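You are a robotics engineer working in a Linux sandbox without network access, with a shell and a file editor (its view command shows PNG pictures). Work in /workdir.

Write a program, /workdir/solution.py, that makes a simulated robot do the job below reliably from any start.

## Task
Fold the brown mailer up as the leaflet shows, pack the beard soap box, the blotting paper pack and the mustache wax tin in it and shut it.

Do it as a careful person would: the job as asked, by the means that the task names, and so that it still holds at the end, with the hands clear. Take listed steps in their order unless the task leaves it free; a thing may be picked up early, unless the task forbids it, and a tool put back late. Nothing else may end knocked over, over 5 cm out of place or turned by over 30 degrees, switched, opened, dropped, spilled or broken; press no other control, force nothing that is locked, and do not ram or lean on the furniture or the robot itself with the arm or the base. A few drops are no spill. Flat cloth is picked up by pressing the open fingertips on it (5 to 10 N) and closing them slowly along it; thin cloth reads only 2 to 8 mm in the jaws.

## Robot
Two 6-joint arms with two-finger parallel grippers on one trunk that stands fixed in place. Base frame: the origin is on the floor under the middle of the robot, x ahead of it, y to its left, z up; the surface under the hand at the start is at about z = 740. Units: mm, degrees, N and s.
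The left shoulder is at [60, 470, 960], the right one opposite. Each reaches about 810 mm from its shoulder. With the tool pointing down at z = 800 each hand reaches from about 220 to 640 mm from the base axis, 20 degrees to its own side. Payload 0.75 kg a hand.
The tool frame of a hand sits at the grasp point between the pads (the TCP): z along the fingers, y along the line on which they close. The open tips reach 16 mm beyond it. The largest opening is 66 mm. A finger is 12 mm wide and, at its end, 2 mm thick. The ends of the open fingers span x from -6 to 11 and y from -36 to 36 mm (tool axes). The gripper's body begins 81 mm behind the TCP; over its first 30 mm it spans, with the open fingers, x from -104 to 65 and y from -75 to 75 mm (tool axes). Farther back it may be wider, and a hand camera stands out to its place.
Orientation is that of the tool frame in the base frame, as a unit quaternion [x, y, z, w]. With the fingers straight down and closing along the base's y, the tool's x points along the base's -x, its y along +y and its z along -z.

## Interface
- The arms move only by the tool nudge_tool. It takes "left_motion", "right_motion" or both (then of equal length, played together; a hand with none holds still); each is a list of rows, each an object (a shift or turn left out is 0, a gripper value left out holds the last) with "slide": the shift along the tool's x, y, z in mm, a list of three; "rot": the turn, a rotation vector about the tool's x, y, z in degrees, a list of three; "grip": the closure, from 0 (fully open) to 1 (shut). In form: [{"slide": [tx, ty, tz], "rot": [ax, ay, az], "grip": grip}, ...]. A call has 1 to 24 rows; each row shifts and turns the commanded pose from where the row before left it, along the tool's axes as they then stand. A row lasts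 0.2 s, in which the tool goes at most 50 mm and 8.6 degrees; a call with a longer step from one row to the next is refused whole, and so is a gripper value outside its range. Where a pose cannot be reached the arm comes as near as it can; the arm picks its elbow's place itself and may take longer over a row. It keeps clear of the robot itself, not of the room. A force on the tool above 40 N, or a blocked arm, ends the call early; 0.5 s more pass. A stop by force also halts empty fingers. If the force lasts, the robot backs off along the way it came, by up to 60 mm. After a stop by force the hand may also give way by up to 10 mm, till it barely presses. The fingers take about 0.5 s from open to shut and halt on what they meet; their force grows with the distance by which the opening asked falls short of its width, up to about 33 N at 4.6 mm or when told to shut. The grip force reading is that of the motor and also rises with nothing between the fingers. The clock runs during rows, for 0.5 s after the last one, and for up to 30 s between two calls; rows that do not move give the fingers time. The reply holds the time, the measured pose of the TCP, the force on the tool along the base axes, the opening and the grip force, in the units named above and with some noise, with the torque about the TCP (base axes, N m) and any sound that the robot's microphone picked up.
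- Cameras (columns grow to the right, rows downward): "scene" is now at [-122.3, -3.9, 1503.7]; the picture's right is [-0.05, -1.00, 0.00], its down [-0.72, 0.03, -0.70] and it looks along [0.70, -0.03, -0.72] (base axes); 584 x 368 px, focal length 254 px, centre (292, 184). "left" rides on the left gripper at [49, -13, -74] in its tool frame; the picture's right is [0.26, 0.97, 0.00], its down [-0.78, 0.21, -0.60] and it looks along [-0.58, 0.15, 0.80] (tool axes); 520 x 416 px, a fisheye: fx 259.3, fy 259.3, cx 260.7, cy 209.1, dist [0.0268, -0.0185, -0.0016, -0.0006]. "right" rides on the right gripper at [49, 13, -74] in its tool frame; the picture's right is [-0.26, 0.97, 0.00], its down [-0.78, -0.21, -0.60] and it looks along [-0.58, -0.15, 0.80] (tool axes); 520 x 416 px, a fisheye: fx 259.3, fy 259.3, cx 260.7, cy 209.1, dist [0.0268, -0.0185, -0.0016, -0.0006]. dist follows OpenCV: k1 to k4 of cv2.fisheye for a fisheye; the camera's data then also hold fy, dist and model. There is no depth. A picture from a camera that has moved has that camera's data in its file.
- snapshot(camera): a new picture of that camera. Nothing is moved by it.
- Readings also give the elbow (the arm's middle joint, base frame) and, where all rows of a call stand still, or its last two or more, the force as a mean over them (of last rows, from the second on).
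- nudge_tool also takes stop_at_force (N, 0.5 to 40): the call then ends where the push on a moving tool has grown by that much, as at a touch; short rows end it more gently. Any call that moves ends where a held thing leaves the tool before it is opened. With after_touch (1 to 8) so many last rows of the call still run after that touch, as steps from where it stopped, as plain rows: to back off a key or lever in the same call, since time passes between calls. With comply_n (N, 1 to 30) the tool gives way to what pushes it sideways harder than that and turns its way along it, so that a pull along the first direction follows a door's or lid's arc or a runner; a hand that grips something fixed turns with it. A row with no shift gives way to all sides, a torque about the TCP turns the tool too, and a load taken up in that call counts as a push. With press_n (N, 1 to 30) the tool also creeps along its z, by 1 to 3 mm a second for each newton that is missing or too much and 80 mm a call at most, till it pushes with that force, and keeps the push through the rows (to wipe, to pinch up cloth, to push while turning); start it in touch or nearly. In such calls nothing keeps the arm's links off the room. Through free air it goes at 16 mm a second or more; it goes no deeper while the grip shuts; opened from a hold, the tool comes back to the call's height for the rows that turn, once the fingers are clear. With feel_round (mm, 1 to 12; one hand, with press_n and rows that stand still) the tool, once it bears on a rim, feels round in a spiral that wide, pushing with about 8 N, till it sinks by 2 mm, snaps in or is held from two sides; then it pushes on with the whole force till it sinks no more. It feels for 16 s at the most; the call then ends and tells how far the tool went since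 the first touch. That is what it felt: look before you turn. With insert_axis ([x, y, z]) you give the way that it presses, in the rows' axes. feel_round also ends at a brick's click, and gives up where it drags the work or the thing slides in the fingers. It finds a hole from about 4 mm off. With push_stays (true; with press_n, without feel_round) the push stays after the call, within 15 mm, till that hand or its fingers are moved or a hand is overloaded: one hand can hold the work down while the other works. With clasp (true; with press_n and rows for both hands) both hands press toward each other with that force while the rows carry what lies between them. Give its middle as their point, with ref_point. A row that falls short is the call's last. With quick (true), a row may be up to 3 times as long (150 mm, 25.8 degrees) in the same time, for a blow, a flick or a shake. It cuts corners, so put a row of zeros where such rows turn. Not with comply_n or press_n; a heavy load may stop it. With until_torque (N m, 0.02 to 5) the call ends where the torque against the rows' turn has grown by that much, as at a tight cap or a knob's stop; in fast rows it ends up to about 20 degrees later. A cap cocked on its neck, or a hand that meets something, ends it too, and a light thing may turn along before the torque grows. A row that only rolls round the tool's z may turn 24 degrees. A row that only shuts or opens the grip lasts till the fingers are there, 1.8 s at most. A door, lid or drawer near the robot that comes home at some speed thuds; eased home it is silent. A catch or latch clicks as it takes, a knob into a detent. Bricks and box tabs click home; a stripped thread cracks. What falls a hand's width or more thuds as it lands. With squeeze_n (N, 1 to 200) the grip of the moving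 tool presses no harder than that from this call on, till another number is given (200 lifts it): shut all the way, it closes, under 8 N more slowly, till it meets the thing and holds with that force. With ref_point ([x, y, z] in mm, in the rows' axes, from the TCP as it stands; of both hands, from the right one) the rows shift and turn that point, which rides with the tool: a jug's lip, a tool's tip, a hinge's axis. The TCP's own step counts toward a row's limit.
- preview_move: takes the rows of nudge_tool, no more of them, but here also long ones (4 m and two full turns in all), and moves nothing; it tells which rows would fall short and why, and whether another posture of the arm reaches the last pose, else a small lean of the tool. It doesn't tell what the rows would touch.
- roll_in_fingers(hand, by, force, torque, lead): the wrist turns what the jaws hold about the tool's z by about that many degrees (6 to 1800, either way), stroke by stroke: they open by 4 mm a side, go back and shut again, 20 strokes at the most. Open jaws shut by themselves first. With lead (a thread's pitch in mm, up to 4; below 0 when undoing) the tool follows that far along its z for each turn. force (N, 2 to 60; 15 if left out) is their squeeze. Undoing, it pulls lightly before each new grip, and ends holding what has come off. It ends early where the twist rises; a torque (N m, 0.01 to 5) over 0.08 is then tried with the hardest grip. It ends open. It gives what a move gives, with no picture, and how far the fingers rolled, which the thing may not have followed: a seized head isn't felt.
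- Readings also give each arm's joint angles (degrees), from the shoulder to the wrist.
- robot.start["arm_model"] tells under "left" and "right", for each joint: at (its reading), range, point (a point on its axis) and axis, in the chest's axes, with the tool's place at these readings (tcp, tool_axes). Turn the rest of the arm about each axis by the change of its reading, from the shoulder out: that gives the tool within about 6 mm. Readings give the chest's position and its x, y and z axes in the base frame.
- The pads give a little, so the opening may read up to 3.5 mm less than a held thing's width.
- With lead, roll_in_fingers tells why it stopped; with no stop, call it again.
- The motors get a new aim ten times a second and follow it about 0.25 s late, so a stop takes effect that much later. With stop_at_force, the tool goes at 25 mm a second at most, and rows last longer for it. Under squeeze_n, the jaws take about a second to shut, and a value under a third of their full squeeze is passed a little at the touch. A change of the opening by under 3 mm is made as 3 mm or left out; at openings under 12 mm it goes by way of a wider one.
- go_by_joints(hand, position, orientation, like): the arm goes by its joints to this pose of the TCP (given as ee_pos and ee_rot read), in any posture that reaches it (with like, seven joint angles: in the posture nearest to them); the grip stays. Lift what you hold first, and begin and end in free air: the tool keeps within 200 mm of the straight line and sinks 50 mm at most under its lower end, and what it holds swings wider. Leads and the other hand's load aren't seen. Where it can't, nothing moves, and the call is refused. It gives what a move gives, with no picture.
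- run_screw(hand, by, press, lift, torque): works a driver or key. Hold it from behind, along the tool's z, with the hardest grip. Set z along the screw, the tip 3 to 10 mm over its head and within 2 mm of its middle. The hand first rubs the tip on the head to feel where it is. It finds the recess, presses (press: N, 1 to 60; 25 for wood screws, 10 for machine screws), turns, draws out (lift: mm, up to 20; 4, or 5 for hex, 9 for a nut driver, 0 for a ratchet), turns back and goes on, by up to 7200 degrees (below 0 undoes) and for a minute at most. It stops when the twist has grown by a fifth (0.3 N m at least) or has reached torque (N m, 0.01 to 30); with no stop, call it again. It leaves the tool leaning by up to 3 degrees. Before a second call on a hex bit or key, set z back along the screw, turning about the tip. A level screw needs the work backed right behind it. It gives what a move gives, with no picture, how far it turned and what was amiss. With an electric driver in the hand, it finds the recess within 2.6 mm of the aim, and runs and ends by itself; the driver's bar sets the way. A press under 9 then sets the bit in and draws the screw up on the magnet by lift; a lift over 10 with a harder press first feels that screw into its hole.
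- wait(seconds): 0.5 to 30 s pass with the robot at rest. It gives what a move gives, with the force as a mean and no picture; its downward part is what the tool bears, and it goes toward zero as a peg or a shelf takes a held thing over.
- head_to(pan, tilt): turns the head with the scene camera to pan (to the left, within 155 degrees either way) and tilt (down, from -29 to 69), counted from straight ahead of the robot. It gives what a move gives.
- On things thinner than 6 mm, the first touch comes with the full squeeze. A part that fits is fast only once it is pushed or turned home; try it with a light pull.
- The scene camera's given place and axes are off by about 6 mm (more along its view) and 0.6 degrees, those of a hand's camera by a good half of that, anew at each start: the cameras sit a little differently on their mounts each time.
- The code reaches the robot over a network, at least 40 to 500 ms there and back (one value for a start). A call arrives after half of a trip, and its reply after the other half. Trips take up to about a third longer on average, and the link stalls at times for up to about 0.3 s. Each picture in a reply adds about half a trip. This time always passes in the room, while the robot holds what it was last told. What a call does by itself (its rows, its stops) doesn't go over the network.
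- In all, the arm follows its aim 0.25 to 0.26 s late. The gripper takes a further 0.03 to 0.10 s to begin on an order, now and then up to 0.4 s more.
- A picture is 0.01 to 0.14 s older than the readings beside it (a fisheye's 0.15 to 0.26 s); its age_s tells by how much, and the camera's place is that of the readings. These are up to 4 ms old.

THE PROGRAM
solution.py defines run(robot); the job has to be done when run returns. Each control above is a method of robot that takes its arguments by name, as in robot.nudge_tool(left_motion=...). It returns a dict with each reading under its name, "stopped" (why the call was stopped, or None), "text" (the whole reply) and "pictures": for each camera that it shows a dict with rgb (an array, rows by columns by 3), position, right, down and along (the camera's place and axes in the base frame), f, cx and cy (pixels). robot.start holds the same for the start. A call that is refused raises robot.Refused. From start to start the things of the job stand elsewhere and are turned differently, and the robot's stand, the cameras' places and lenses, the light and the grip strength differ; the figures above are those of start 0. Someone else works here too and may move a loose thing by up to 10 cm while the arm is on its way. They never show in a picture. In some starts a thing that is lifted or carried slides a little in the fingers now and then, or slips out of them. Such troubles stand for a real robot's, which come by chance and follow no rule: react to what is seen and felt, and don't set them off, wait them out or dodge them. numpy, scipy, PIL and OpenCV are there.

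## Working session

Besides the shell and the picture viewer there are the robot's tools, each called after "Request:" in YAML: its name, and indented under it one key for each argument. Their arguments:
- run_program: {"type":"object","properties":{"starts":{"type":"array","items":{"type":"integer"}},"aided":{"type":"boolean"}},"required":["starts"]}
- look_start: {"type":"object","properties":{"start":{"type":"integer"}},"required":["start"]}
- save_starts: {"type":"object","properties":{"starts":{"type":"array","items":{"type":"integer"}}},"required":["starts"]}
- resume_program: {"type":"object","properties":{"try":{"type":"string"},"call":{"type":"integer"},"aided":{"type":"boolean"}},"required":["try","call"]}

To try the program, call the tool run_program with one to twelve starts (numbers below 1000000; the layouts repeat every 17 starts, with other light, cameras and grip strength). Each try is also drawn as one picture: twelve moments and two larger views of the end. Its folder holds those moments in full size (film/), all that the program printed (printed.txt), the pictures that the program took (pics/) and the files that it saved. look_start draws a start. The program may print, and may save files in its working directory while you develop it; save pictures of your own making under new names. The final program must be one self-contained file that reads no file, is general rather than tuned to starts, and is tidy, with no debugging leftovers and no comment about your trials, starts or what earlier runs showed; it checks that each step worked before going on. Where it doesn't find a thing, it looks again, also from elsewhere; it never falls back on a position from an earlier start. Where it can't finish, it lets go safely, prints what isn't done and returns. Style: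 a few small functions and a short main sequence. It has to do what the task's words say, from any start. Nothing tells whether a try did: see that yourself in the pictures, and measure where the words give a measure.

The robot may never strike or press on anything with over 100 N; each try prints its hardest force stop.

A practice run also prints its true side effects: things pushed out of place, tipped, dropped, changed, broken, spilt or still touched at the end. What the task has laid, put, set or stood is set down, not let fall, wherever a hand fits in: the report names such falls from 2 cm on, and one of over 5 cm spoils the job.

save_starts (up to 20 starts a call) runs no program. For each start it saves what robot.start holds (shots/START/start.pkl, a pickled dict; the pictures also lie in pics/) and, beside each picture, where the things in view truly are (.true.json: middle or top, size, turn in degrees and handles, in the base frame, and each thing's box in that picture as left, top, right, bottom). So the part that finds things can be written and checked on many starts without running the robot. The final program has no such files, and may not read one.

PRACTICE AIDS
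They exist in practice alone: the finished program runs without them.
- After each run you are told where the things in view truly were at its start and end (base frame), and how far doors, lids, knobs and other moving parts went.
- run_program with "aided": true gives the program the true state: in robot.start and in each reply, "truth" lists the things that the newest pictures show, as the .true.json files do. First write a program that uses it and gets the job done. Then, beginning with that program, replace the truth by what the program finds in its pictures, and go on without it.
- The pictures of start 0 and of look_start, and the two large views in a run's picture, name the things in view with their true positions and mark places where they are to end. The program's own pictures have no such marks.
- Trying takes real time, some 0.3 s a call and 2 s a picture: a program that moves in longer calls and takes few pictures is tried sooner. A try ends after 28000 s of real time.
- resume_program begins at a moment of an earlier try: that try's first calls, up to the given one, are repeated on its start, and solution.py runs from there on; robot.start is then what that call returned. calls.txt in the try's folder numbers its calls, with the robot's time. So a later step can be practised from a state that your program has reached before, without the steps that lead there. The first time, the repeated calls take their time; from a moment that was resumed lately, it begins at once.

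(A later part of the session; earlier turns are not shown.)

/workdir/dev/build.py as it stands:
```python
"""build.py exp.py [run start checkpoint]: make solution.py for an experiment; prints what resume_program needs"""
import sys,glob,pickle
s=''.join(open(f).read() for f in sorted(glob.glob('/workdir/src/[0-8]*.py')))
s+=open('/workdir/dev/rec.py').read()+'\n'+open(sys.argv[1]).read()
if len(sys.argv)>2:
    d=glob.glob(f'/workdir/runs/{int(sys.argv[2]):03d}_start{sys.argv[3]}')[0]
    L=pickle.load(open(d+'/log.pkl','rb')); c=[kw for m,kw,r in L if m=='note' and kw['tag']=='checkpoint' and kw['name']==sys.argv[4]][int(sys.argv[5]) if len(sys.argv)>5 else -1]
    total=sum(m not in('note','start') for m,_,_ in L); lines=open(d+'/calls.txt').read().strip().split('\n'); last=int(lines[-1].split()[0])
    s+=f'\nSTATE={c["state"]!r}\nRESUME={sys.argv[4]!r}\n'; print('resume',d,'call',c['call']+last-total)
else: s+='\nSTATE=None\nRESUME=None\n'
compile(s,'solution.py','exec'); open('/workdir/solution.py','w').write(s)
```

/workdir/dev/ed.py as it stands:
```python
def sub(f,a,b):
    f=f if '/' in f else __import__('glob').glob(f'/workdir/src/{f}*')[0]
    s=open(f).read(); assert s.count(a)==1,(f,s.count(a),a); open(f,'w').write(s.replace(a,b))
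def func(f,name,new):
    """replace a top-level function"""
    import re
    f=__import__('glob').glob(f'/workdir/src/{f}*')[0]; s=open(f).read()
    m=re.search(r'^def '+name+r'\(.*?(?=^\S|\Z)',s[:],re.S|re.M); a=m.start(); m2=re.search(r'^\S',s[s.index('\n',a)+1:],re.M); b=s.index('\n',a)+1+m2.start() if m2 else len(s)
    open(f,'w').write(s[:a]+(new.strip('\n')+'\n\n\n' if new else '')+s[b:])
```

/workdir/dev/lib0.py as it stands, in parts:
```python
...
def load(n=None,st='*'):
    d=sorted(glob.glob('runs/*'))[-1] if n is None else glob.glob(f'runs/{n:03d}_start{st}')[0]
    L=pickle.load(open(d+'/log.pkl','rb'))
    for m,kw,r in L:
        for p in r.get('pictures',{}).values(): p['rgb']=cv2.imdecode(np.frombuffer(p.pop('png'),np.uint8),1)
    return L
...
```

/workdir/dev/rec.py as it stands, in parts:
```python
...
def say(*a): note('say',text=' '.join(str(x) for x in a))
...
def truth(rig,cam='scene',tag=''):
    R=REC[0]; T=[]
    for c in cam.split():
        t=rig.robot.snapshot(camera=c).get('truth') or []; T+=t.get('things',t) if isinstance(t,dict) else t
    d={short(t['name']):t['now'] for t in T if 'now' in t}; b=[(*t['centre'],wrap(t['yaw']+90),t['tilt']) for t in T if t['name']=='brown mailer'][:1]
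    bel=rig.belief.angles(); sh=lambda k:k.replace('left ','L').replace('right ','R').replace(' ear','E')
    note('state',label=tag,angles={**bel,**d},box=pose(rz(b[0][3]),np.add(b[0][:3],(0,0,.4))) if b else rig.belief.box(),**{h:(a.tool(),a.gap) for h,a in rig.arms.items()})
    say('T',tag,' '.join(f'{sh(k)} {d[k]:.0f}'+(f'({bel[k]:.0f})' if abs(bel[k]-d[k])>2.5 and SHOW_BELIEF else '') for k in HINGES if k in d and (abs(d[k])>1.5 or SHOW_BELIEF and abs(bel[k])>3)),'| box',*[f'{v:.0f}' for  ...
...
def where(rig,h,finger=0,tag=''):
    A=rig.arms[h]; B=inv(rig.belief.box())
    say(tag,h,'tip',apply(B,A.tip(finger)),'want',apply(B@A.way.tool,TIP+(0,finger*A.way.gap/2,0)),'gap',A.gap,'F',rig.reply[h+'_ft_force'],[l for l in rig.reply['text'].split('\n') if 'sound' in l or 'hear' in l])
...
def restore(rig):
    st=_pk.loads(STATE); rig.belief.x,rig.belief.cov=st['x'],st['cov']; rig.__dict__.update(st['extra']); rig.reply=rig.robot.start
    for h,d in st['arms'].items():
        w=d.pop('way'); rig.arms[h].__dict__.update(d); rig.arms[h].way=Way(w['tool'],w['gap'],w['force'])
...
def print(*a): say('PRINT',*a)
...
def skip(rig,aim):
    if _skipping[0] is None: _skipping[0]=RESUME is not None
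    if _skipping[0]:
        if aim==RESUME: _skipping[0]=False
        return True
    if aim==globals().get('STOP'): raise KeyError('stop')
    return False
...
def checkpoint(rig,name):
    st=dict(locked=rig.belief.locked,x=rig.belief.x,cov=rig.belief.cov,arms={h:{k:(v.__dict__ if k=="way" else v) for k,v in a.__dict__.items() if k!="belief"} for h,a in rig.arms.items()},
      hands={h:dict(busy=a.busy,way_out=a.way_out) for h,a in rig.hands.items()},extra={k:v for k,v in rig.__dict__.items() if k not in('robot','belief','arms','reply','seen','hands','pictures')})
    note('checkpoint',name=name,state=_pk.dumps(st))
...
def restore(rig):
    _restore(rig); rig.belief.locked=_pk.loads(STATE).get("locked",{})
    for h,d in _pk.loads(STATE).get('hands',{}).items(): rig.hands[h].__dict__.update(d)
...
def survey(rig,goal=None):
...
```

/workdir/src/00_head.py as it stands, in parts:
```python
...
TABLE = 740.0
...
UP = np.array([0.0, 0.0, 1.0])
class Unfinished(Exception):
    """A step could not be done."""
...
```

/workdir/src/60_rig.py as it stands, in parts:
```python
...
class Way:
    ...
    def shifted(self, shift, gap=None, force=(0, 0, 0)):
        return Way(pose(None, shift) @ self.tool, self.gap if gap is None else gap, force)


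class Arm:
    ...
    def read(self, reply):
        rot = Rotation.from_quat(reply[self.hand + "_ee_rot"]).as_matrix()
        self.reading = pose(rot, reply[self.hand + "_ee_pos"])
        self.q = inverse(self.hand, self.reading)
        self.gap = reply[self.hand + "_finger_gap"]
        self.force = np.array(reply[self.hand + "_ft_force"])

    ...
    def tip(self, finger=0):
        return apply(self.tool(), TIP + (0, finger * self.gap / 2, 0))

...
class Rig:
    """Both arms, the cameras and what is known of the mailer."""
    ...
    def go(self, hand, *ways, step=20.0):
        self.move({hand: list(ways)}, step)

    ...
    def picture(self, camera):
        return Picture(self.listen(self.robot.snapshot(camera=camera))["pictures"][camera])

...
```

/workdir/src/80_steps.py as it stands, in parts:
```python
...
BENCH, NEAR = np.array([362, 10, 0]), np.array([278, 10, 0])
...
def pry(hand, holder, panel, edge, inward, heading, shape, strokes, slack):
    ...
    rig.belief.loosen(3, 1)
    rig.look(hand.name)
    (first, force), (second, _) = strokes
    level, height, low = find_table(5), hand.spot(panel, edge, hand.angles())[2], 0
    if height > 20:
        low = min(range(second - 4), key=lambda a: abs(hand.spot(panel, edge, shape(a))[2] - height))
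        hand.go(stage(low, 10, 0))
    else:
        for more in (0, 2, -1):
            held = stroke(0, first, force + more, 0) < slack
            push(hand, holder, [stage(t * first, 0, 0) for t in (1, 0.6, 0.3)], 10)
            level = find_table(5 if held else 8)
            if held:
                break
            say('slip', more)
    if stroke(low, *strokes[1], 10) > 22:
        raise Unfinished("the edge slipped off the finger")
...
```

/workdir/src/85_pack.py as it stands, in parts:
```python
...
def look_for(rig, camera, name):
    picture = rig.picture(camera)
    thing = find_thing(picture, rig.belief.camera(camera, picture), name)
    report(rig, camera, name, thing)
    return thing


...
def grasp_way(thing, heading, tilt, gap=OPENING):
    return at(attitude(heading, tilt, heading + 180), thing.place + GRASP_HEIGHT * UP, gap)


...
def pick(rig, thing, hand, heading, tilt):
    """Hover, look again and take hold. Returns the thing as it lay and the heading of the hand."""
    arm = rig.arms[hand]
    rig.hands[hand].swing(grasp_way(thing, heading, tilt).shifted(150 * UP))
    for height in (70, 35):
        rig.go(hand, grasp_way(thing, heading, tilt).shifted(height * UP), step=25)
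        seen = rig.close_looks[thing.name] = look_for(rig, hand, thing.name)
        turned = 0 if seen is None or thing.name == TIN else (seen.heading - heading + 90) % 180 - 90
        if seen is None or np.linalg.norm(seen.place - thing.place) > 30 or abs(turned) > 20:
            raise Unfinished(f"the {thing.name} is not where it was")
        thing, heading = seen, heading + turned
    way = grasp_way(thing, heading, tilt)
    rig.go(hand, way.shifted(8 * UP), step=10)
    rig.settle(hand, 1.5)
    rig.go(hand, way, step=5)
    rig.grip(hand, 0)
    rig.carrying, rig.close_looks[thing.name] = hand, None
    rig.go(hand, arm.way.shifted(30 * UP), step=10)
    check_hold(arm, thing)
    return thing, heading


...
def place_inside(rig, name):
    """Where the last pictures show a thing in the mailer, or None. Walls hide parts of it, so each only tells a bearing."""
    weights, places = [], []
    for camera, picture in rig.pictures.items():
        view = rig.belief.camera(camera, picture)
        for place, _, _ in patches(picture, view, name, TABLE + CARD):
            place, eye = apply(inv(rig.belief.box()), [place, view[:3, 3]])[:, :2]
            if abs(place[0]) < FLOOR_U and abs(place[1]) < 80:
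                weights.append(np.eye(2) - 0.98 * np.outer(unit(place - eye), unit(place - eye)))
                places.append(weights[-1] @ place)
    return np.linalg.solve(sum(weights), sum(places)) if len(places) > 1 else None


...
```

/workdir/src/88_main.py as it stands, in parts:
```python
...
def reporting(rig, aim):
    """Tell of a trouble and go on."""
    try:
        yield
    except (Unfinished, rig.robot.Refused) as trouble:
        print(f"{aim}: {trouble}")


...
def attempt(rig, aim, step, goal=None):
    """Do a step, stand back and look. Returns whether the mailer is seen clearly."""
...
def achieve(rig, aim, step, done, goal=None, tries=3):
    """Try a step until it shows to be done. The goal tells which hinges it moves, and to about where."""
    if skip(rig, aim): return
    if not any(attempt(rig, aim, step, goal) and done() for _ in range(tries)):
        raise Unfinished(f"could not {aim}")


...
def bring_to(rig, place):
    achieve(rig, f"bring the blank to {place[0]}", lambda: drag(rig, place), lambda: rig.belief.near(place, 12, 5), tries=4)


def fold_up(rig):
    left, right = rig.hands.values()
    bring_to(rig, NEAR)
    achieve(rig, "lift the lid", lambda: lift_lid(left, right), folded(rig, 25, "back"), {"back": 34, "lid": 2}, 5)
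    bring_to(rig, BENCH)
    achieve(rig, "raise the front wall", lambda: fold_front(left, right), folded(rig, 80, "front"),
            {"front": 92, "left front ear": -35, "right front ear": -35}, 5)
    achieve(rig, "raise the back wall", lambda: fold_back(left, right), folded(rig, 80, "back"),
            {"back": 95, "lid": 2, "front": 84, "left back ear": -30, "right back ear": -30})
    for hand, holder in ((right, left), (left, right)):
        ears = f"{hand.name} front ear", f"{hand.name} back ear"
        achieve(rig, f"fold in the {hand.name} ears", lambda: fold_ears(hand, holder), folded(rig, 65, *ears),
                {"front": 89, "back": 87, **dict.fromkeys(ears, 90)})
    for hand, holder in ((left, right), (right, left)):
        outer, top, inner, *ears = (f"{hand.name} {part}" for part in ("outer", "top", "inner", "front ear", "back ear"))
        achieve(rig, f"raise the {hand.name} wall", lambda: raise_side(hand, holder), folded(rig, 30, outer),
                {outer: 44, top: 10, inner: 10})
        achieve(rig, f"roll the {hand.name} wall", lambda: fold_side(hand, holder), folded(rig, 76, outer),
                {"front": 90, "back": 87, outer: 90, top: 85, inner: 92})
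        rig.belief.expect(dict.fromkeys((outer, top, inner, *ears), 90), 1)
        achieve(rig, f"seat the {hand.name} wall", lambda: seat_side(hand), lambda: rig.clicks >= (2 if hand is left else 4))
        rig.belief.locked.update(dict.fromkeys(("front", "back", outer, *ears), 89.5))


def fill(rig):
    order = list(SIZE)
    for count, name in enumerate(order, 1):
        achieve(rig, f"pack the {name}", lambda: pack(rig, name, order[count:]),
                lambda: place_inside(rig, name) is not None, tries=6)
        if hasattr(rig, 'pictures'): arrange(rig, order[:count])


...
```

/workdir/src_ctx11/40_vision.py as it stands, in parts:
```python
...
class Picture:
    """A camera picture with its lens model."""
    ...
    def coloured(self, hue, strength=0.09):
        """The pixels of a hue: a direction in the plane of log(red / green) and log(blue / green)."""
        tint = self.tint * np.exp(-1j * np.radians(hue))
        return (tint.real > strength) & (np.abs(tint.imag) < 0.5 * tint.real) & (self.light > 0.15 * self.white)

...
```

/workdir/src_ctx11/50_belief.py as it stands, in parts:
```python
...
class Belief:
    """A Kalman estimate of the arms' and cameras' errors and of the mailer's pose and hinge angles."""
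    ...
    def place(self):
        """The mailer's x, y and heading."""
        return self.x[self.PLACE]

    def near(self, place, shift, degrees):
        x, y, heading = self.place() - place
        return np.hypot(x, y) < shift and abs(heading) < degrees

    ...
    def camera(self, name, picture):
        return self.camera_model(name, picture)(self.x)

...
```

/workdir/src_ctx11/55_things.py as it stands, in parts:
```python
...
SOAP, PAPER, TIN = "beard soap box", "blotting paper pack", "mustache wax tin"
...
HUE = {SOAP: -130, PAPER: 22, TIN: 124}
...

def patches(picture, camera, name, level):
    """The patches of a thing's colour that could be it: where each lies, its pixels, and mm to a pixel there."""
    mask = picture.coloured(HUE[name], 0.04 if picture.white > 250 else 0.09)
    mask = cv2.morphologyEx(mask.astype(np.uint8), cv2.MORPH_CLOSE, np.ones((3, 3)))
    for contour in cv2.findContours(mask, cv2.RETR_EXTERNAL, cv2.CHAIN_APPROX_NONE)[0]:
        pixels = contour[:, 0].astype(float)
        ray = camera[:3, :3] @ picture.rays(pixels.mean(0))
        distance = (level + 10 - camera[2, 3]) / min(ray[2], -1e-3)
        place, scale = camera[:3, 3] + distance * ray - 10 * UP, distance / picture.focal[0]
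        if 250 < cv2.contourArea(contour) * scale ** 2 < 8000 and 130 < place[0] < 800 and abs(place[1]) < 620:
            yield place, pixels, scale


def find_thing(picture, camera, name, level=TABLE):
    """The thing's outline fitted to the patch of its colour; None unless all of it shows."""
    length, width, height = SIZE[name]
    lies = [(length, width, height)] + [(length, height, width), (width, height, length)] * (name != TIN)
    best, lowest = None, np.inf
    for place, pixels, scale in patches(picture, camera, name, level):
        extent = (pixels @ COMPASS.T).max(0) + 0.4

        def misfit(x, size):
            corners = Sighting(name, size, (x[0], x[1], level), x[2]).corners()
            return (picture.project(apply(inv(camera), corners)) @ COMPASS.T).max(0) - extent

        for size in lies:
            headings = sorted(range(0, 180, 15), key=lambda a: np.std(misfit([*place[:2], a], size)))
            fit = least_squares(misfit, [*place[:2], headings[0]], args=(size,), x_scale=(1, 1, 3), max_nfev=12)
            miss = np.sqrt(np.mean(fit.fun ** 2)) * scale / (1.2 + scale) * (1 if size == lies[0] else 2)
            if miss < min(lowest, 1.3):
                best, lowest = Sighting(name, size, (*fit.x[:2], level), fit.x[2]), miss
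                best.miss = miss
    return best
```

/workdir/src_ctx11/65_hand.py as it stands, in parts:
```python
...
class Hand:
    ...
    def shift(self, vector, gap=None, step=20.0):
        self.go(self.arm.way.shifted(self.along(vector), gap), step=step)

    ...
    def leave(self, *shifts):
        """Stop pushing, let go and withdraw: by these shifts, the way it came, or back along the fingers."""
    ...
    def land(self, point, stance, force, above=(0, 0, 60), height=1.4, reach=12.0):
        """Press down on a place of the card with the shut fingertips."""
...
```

View /tmp/a.png

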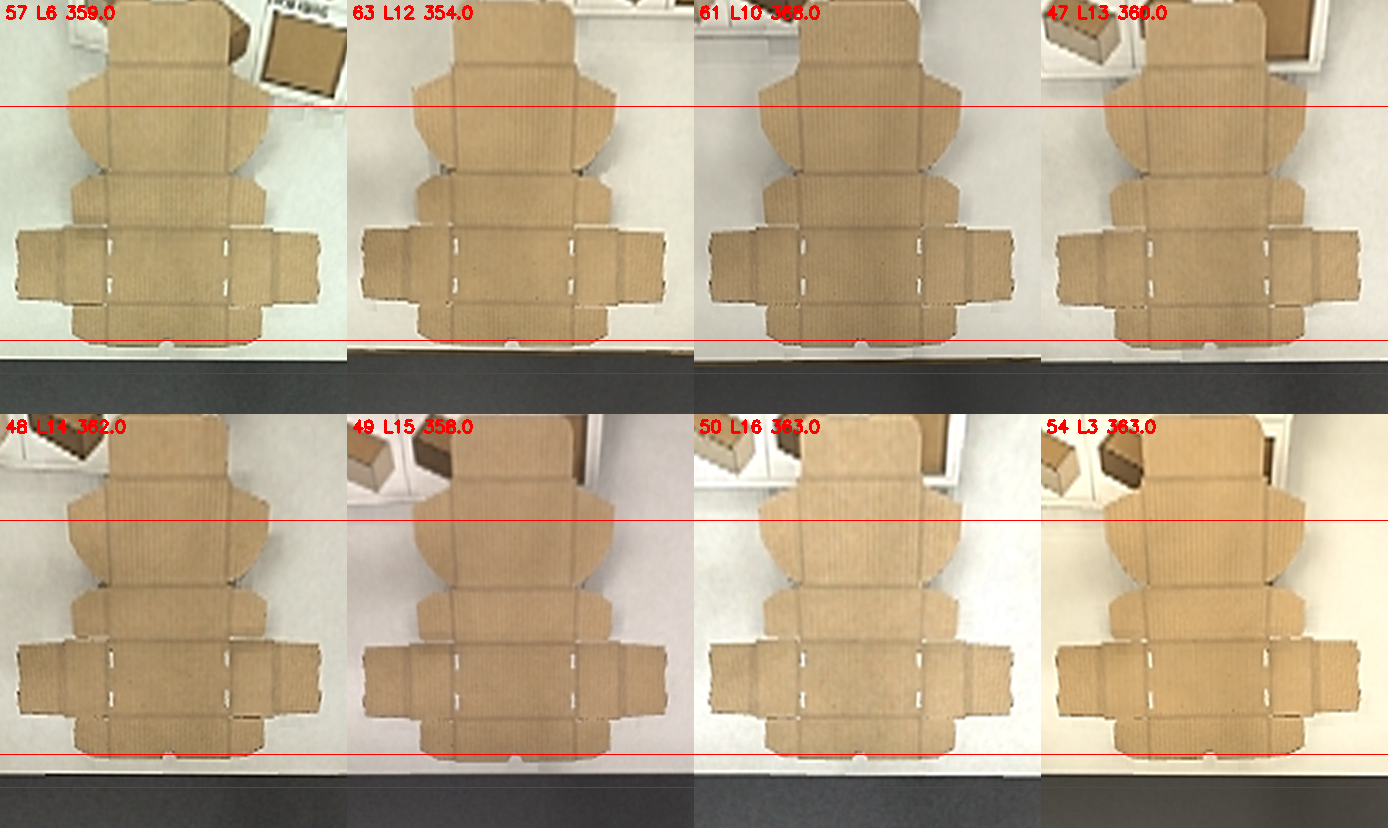

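```bash
cd /workdir && cat > /tmp/e.py <<'E'
exec(open('/workdir/dev/ed.py').read())
sub('/workdir/dev/rec.py',"'seen','hands','pictures')","'seen','hands','pictures','close_looks')")
sub('80',"for more in (0, 2, -1):","for more in (0, 2, 1):")
func('88','achieve','''def achieve(rig, aim, step, done, goal=None, tries=3, remedy=None):
    """Try a step until it shows to be done. The goal tells which hinges it moves, and to about where."""
    if skip(rig, aim): return
    for count in range(tries):
        if count and remedy:
            remedy()
        if attempt(rig, aim, step, goal) and done():
            return
    raise Unfinished(f"could not {aim}")
''')
sub('88','''def fold_up(rig):''','''def make_room(rig):
    """Bring the blank a little farther ahead, in case the table ends too close to its front edge for a finger."""
    bring_to(rig, BENCH + (np.clip(rig.belief.place()[0] + 12 - BENCH[0], 5, 25), 0, 0))


def fold_up(rig):''')
sub('88','''"right front ear": -35}, 5)
''','''"right front ear": -35}, 5, lambda: make_room(rig))
    if not rig.belief.near(BENCH, 15, 6):
        bring_to(rig, BENCH)
''')
sub('88','f"bring the blank to {place[0]}"','f"bring the blank to {place[0]:.0f}"')
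sub('88',"tries=6)","tries=10)")
sub('55','''def patches(picture, camera, name, level):
    """The patches of a thing's colour that could be it: where each lies, its pixels, and mm to a pixel there."""
    mask = picture.coloured(HUE[name], 0.04 if picture.white > 250 else 0.09)
''','''def patches(picture, camera, name, level, pale=False):
    """The patches of a thing's colour that could be it: where each lies, its pixels, and mm to a pixel there."""
    mask = picture.coloured(HUE[name], 0.04 if pale or picture.white > 250 else 0.09)
''')
sub('55','''def find_thing(picture, camera, name, level=TABLE):
    """The thing's outline fitted to the patch of its colour; None unless all of it shows."""''','''def find_thing(picture, camera, name, pale):
    """The thing's outline fitted to the patch of its colour, which glare makes pale; None unless all of it shows."""''')
sub('55',"in patches(picture, camera, name, level):\n        extent","in patches(picture, camera, name, TABLE, pale):\n        extent")
sub('55',"(x[0], x[1], level)","(x[0], x[1], TABLE)")
sub('55',"(*fit.x[:2], level)","(*fit.x[:2], TABLE)")
sub('85',"""    thing = find_thing(picture, rig.belief.camera(camera, picture), name)
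""","""    view = rig.belief.camera(camera, picture)
    thing = find_thing(picture, view, name, False) or find_thing(picture, view, name, True)
""")
sub('85',"""    for height in (70, 35):
        rig.go(hand, grasp_way(thing, heading, tilt).shifted(height * UP), step=25)
        seen = rig.close_looks[thing.name] = look_for(rig, hand, thing.name)
        turned = 0 if seen is None or thing.name == TIN else (seen.heading - heading + 90) % 180 - 90
        if seen is None or np.linalg.norm(seen.place - thing.place) > 30 or abs(turned) > 20:
            raise Unfinished(f"the {thing.name} is not where it was")
        thing, heading = seen, heading + turned
""","""    rig.close_looks[thing.name] = None
    for height in (100, 65, 35):
        rig.go(hand, grasp_way(thing, heading, tilt).shifted(height * UP), step=25)
        seen = look_for(rig, hand, thing.name)
        if seen:
            rig.close_looks[thing.name] = seen
            turned = 0 if thing.name == TIN else (seen.heading - heading + 90) % 180 - 90
            if np.linalg.norm(seen.place - thing.place) > 30 or abs(turned) > 20:
                raise Unfinished(f"the {thing.name} is not where it was")
            thing, heading = seen, heading + turned
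    if not rig.close_looks[thing.name]:
        raise Unfinished(f"the {thing.name} is not under the hand")
""")
E
python3 /tmp/e.py
cat > /tmp/q.py <<'E'
exec(open('/workdir/dev/lib.py').read())
np.set_printoptions(precision=0,suppress=True)
L=load(57,58)
ix=[i for i,(m,kw,r) in enumerate(L) if m=='note' and kw['tag']=='say' and 'PRINT pack the beard' in kw['text']]
ck=[kw for m,kw,r in L[:ix[0]] if m=='note' and kw['tag']=='checkpoint'][-1]
st=pickle.loads(ck['state']); B=Belief(); B.x,B.cov=st['x'],st['cov']
for i in ix[:4]:
  c,r=[(kw['camera'],r) for m,kw,r in L[:i] if m=='snapshot'][-1]
  p=r['pictures'][c]; P=Picture(p); t=find_thing(P,B.camera(c,P),SOAP,True); print(c,t and (t.place,round(t.heading),t.size,round(t.miss,2)))
E
python3 /tmp/q.py
cat > dev/e25.py <<'E'
def main(robot):
    rig=Rig(robot); restore(rig); h=rig.hands['right']
    def tr():
        t={x['name']:x for x in rig.robot.last.get('truth') or []}; b=t.get('brown mailer')
        return (b['centre'],b['tilt']) if b else None, t.get('brown mailer right wall top',{}).get('now')
    for name,stance,v0,hgt in (('new',(90,50,90),87,68),('old',(0,45,90),89,64.5)):
        for dv in (0,-3,3,-6,6,1.5,-1.5):
            with reporting(rig,'x'):
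                h.land((-25,v0+dv),stance,16,(0,30,50),hgt)
                t0=h.tip(); rest=h.arm.way
                if dv==0: rig.picture('right'); rig.picture('left')
                for f in ((3,0,-3),(0,3,-3),(-3,0,-3),(0,-3,-3),(3,3,-5),(-3,-3,-5),(0,0,0)):
                    h.go(rest.shifted(0*UP,force=rest.force+f),rest.shifted(0*UP,force=rest.force+f))
                t1=h.tip(); F=h.arm.force; a=tr()
                h.shift((0,0,0)); h.shift((0,0,9),step=4)
                say(name,dv,'land',t0,'after',t1,'F',F,a,'lifted',tr())
                if tr()[0] and tr()[0][0][2]>742:
                    rig.picture('right'); rig.picture('left'); return
                h.shift((0,30,50)); h.busy=False
                survey(rig) if False else None
            if h.busy: h.leave()
        h.leave((0,0,5)); survey(rig)
E
python3 dev/build.py dev/e25.py 57 59 'pack the mustache wax tin'
```

```text
left (array([251., 336., 740.]), 38, (66, 42, 20), np.float64(0.23))
left (array([251., 336., 740.]), 38, (66, 42, 20), np.float64(0.23))
left (array([251., 335., 740.]), 38, (66, 42, 20), np.float64(0.27))
left (array([251., 335., 740.]), 38, (66, 42, 20), np.float64(0.27))
resume /workdir/runs/057_start59 call 959
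```

Request:
resume_program:
  try: "057_start59"
  call: 959
  aided: true

```text
start 59: the program ran to its end; ended at 1976 s after 216 calls; force stops 0; side effects: worder box right roll is still touched; picture: runs/058_start59/film.png
truly, at the start (base frame, mm): brown mailer middle [354.0, 10.0, 741.0], turned -61.0 degrees; beard soap box middle [413.0, 421.0, 750.0], turned -25.0 degrees; brown mailer inside top [357.0, 12.0, 743.0], turned -61.0 degrees; blotting paper pack middle [633.0, 280.0, 749.0], turned -71.0 degrees; mustache wax tin middle [338.0, -268.0, 749.0], turned -46.0 degrees; brown mailer right front ear middle [334.0, -132.0, 741.0], turned to -0.0 degrees (shut 90.0, open 0.0); brown mailer right outer wall middle [415.0, -99.0, 741.0], turned to -0.0 degrees (shut 90.0, open 0.0); brown mailer front wall middle [277.0, -32.0, 741.0], turned to 0.0 degrees (shut 90.0, open 0.0); brown mailer right wall top middle [431.0, -130.0, 741.0], turned to 0.0 degrees (shut 90.0, open 0.0); brown mailer right inner wall middle [448.0, -160.0, 741.0], turned to 0.0 degrees (shut 90.0, open 0.0); brown mailer left back ear middle [374.0, 153.0, 741.0], turned to 0.0 degrees (shut 90.0, open 0.0); brown mailer left wall top middle [277.0, 150.0, 741.0], turned to 0.0 degrees (shut 90.0, open 0.0); brown mailer left inner wall middle [260.0, 180.0, 741.0], turned to 0.0 degrees (shut 90.0, open 0.0); brown mailer left lid wing middle [456.0, 187.0, 741.0], turned to 0.0 degrees (shut 90.0, open 0.0); brown mailer right back ear middle [485.0, -48.0, 741.0], turned to 0.0 degrees (shut 90.0, open 0.0); brown mailer left outer wall middle [293.0, 120.0, 741.0], turned to -0.0 degrees (shut 90.0, open 0.0)
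truly, at the end (base frame, mm): brown mailer middle [368.0, -4.0, 747.0], turned -89.0 degrees; beard soap box middle [362.0, 47.0, 756.0], turned -176.0 degrees; brown mailer inside top [372.0, -4.0, 749.0], turned -89.0 degrees; blotting paper pack middle [370.0, 2.0, 757.0], turned -179.0 degrees; mustache wax tin middle [385.0, -55.0, 762.0], turned 3.0 degrees; brown mailer right wall top middle [370.0, -90.0, 816.0], turned to 95.0 degrees (shut 90.0, open 0.0); brown mailer right outer wall middle [370.0, -95.0, 785.0], turned to 89.6 degrees (shut 90.0, open 0.0); brown mailer right inner wall middle [370.0, -88.0, 784.0], turned to 84.6 degrees (shut 90.0, open 0.0); brown mailer right lid wing middle [427.0, -100.0, 872.0], turned to -0.5 degrees (shut 90.0, open 0.0); brown mailer front wall middle [312.0, -3.0, 779.0], turned to 89.9 degrees (shut 90.0, open 0.0); brown mailer back wall middle [425.0, -1.0, 779.0], turned to 89.7 degrees (shut 90.0, open 0.0); brown mailer lid middle [425.0, 5.0, 865.0], turned to 0.2 degrees (shut 90.0, open 0.0); brown mailer tuck flap middle [425.0, 10.0, 948.0], turned to -0.1 degrees (shut 90.0, open 0.0); brown mailer left wall top middle [366.0, 90.0, 805.0], turned to 88.6 degrees (shut 90.0, open 0.0); brown mailer left inner wall middle [366.0, 85.0, 774.0], turned to 90.8 degrees (shut 90.0, open 0.0); brown mailer left front ear middle [335.0, 87.0, 772.0], turned to 89.5 degrees (shut 90.0, open 0.0)
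truly, parts that move: brown mailer right front ear turns from 90 (shut) to 0 (open) degrees: -0 at the start, -67.6 to 150.7 on the way, 89.5 at the end; brown mailer right outer wall turns from 90 (shut) to 0 (open) degrees: -0 at the start, -0.1 to 90.4 on the way, 89.6 at the end; brown mailer front wall turns from 90 (shut) to 0 (open) degrees: 0 at the start, 0 to 157.8 on the way, 89.9 at the end; brown mailer right wall top turns from 90 (shut) to 0 (open) degrees: 0 at the start, 0 to 99.3 on the way, 95 at the end; brown mailer right inner wall turns from 90 (shut) to 0 (open) degrees: 0 at the start, -0.1 to 100.5 on the way, 84.6 at the end; brown mailer left back ear turns from 90 (shut) to 0 (open) degrees: 0 at the start, -66.9 to 149.9 on the way, 89.5 at the end; brown mailer left wall top turns from 90 (shut) to 0 (open) degrees: 0 at the start, 0 to 99 on the way, 88.6 at the end; brown mailer left inner wall turns from 90 (shut) to 0 (open) degrees: 0 at the start, -0.1 to 111.1 on the way, 90.8 at the end
```

```bash
cd /workdir; dev/ss 58 59 | tail -40; cat dev/e25.py; wc -l src/*
```

```text
/workdir/runs/058_start59
[1] new 0 land [-21.1  84.3  69.2] after [-16.4  86.9  68.7] F [ 0.4 -1.3 14.3] (([371.0, 12.0, 741.0], 0), 90.7) lifted (([371.0, 13.0, 741.0], 0), 90.7)
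[1] new -3 land [-22.5  80.8  65.5] after [-22.8  81.9  65.5] F [-0.3  2.1 14.9] (([370.0, 9.0, 743.0], 1), 95.0) lifted (([370.0, 8.0, 742.0], 0), 95.0)
[1] new 3 land [-22.9  87.3  65.9] after [-23.8  87.9  65.4] F [ 0.6  3.5 13.9] (([369.0, 3.0, 744.0], 1), 95.0) lifted (([369.0, 3.0, 742.0], 0), 95.0)
[1] PRINT x: a fingertip met nothing where it should have
[1] new 6 land [-23.1  88.   65.8] after [-23.2  88.5  65.7] F [ 1.4  2.1 11.7] (([369.0, 2.0, 742.0], 0), 95.0) lifted (([368.0, 1.0, 742.0], 0), 95.0)
[1] PRINT x: a fingertip met nothing where it should have
[1] PRINT x: a fingertip met nothing where it should have
[4] shares 0.89 0.77 0.79 err [0.5 0.2 0.3] right top 95(90) right inner 85(90)
[6] old 0 land [-23.4  86.1  64.6] after [-23.4  86.4  64.1] F [ 0.1  1.9 12.5] (([368.0, 0.0, 741.0], 0), 95.0) lifted (([368.0, -4.0, 747.0], 3), 95.0)
def main(robot):
    rig=Rig(robot); restore(rig); h=rig.hands['right']
    def tr():
        t={x['name']:x for x in rig.robot.last.get('truth') or []}; b=t.get('brown mailer')
        return (b['centre'],b['tilt']) if b else None, t.get('brown mailer right wall top',{}).get('now')
    for name,stance,v0,hgt in (('new',(90,50,90),87,68),('old',(0,45,90),89,64.5)):
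        for dv in (0,-3,3,-6,6,1.5,-1.5):
            with reporting(rig,'x'):
                h.land((-25,v0+dv),stance,16,(0,30,50),hgt)
                t0=h.tip(); rest=h.arm.way
                if dv==0: rig.picture('right'); rig.picture('left')
                for f in ((3,0,-3),(0,3,-3),(-3,0,-3),(0,-3,-3),(3,3,-5),(-3,-3,-5),(0,0,0)):
                    h.go(rest.shifted(0*UP,force=rest.force+f),rest.shifted(0*UP,force=rest.force+f))
                t1=h.tip(); F=h.arm.force; a=tr()
                h.shift((0,0,0)); h.shift((0,0,9),step=4)
                say(name,dv,'land',t0,'after',t1,'F',F,a,'lifted',tr())
                if tr()[0] and tr()[0][0][2]>742:
                    rig.picture('right'); rig.picture('left'); return
                h.shift((0,30,50)); h.busy=False
                survey(rig) if False else None
            if h.busy: h.leave()
        h.leave((0,0,5)); survey(rig)
   74 src/00_head.py
   60 src/10_kin.py
  110 src/30_model.py
  157 src/40_vision.py
  157 src/50_belief.py
   86 src/52_survey.py
   56 src/55_things.py
  221 src/60_rig.py
  106 src/65_hand.py
   43 src/70_setup.py
  384 src/80_steps.py
  218 src/85_pack.py
  113 src/88_main.py
 1785 total
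```

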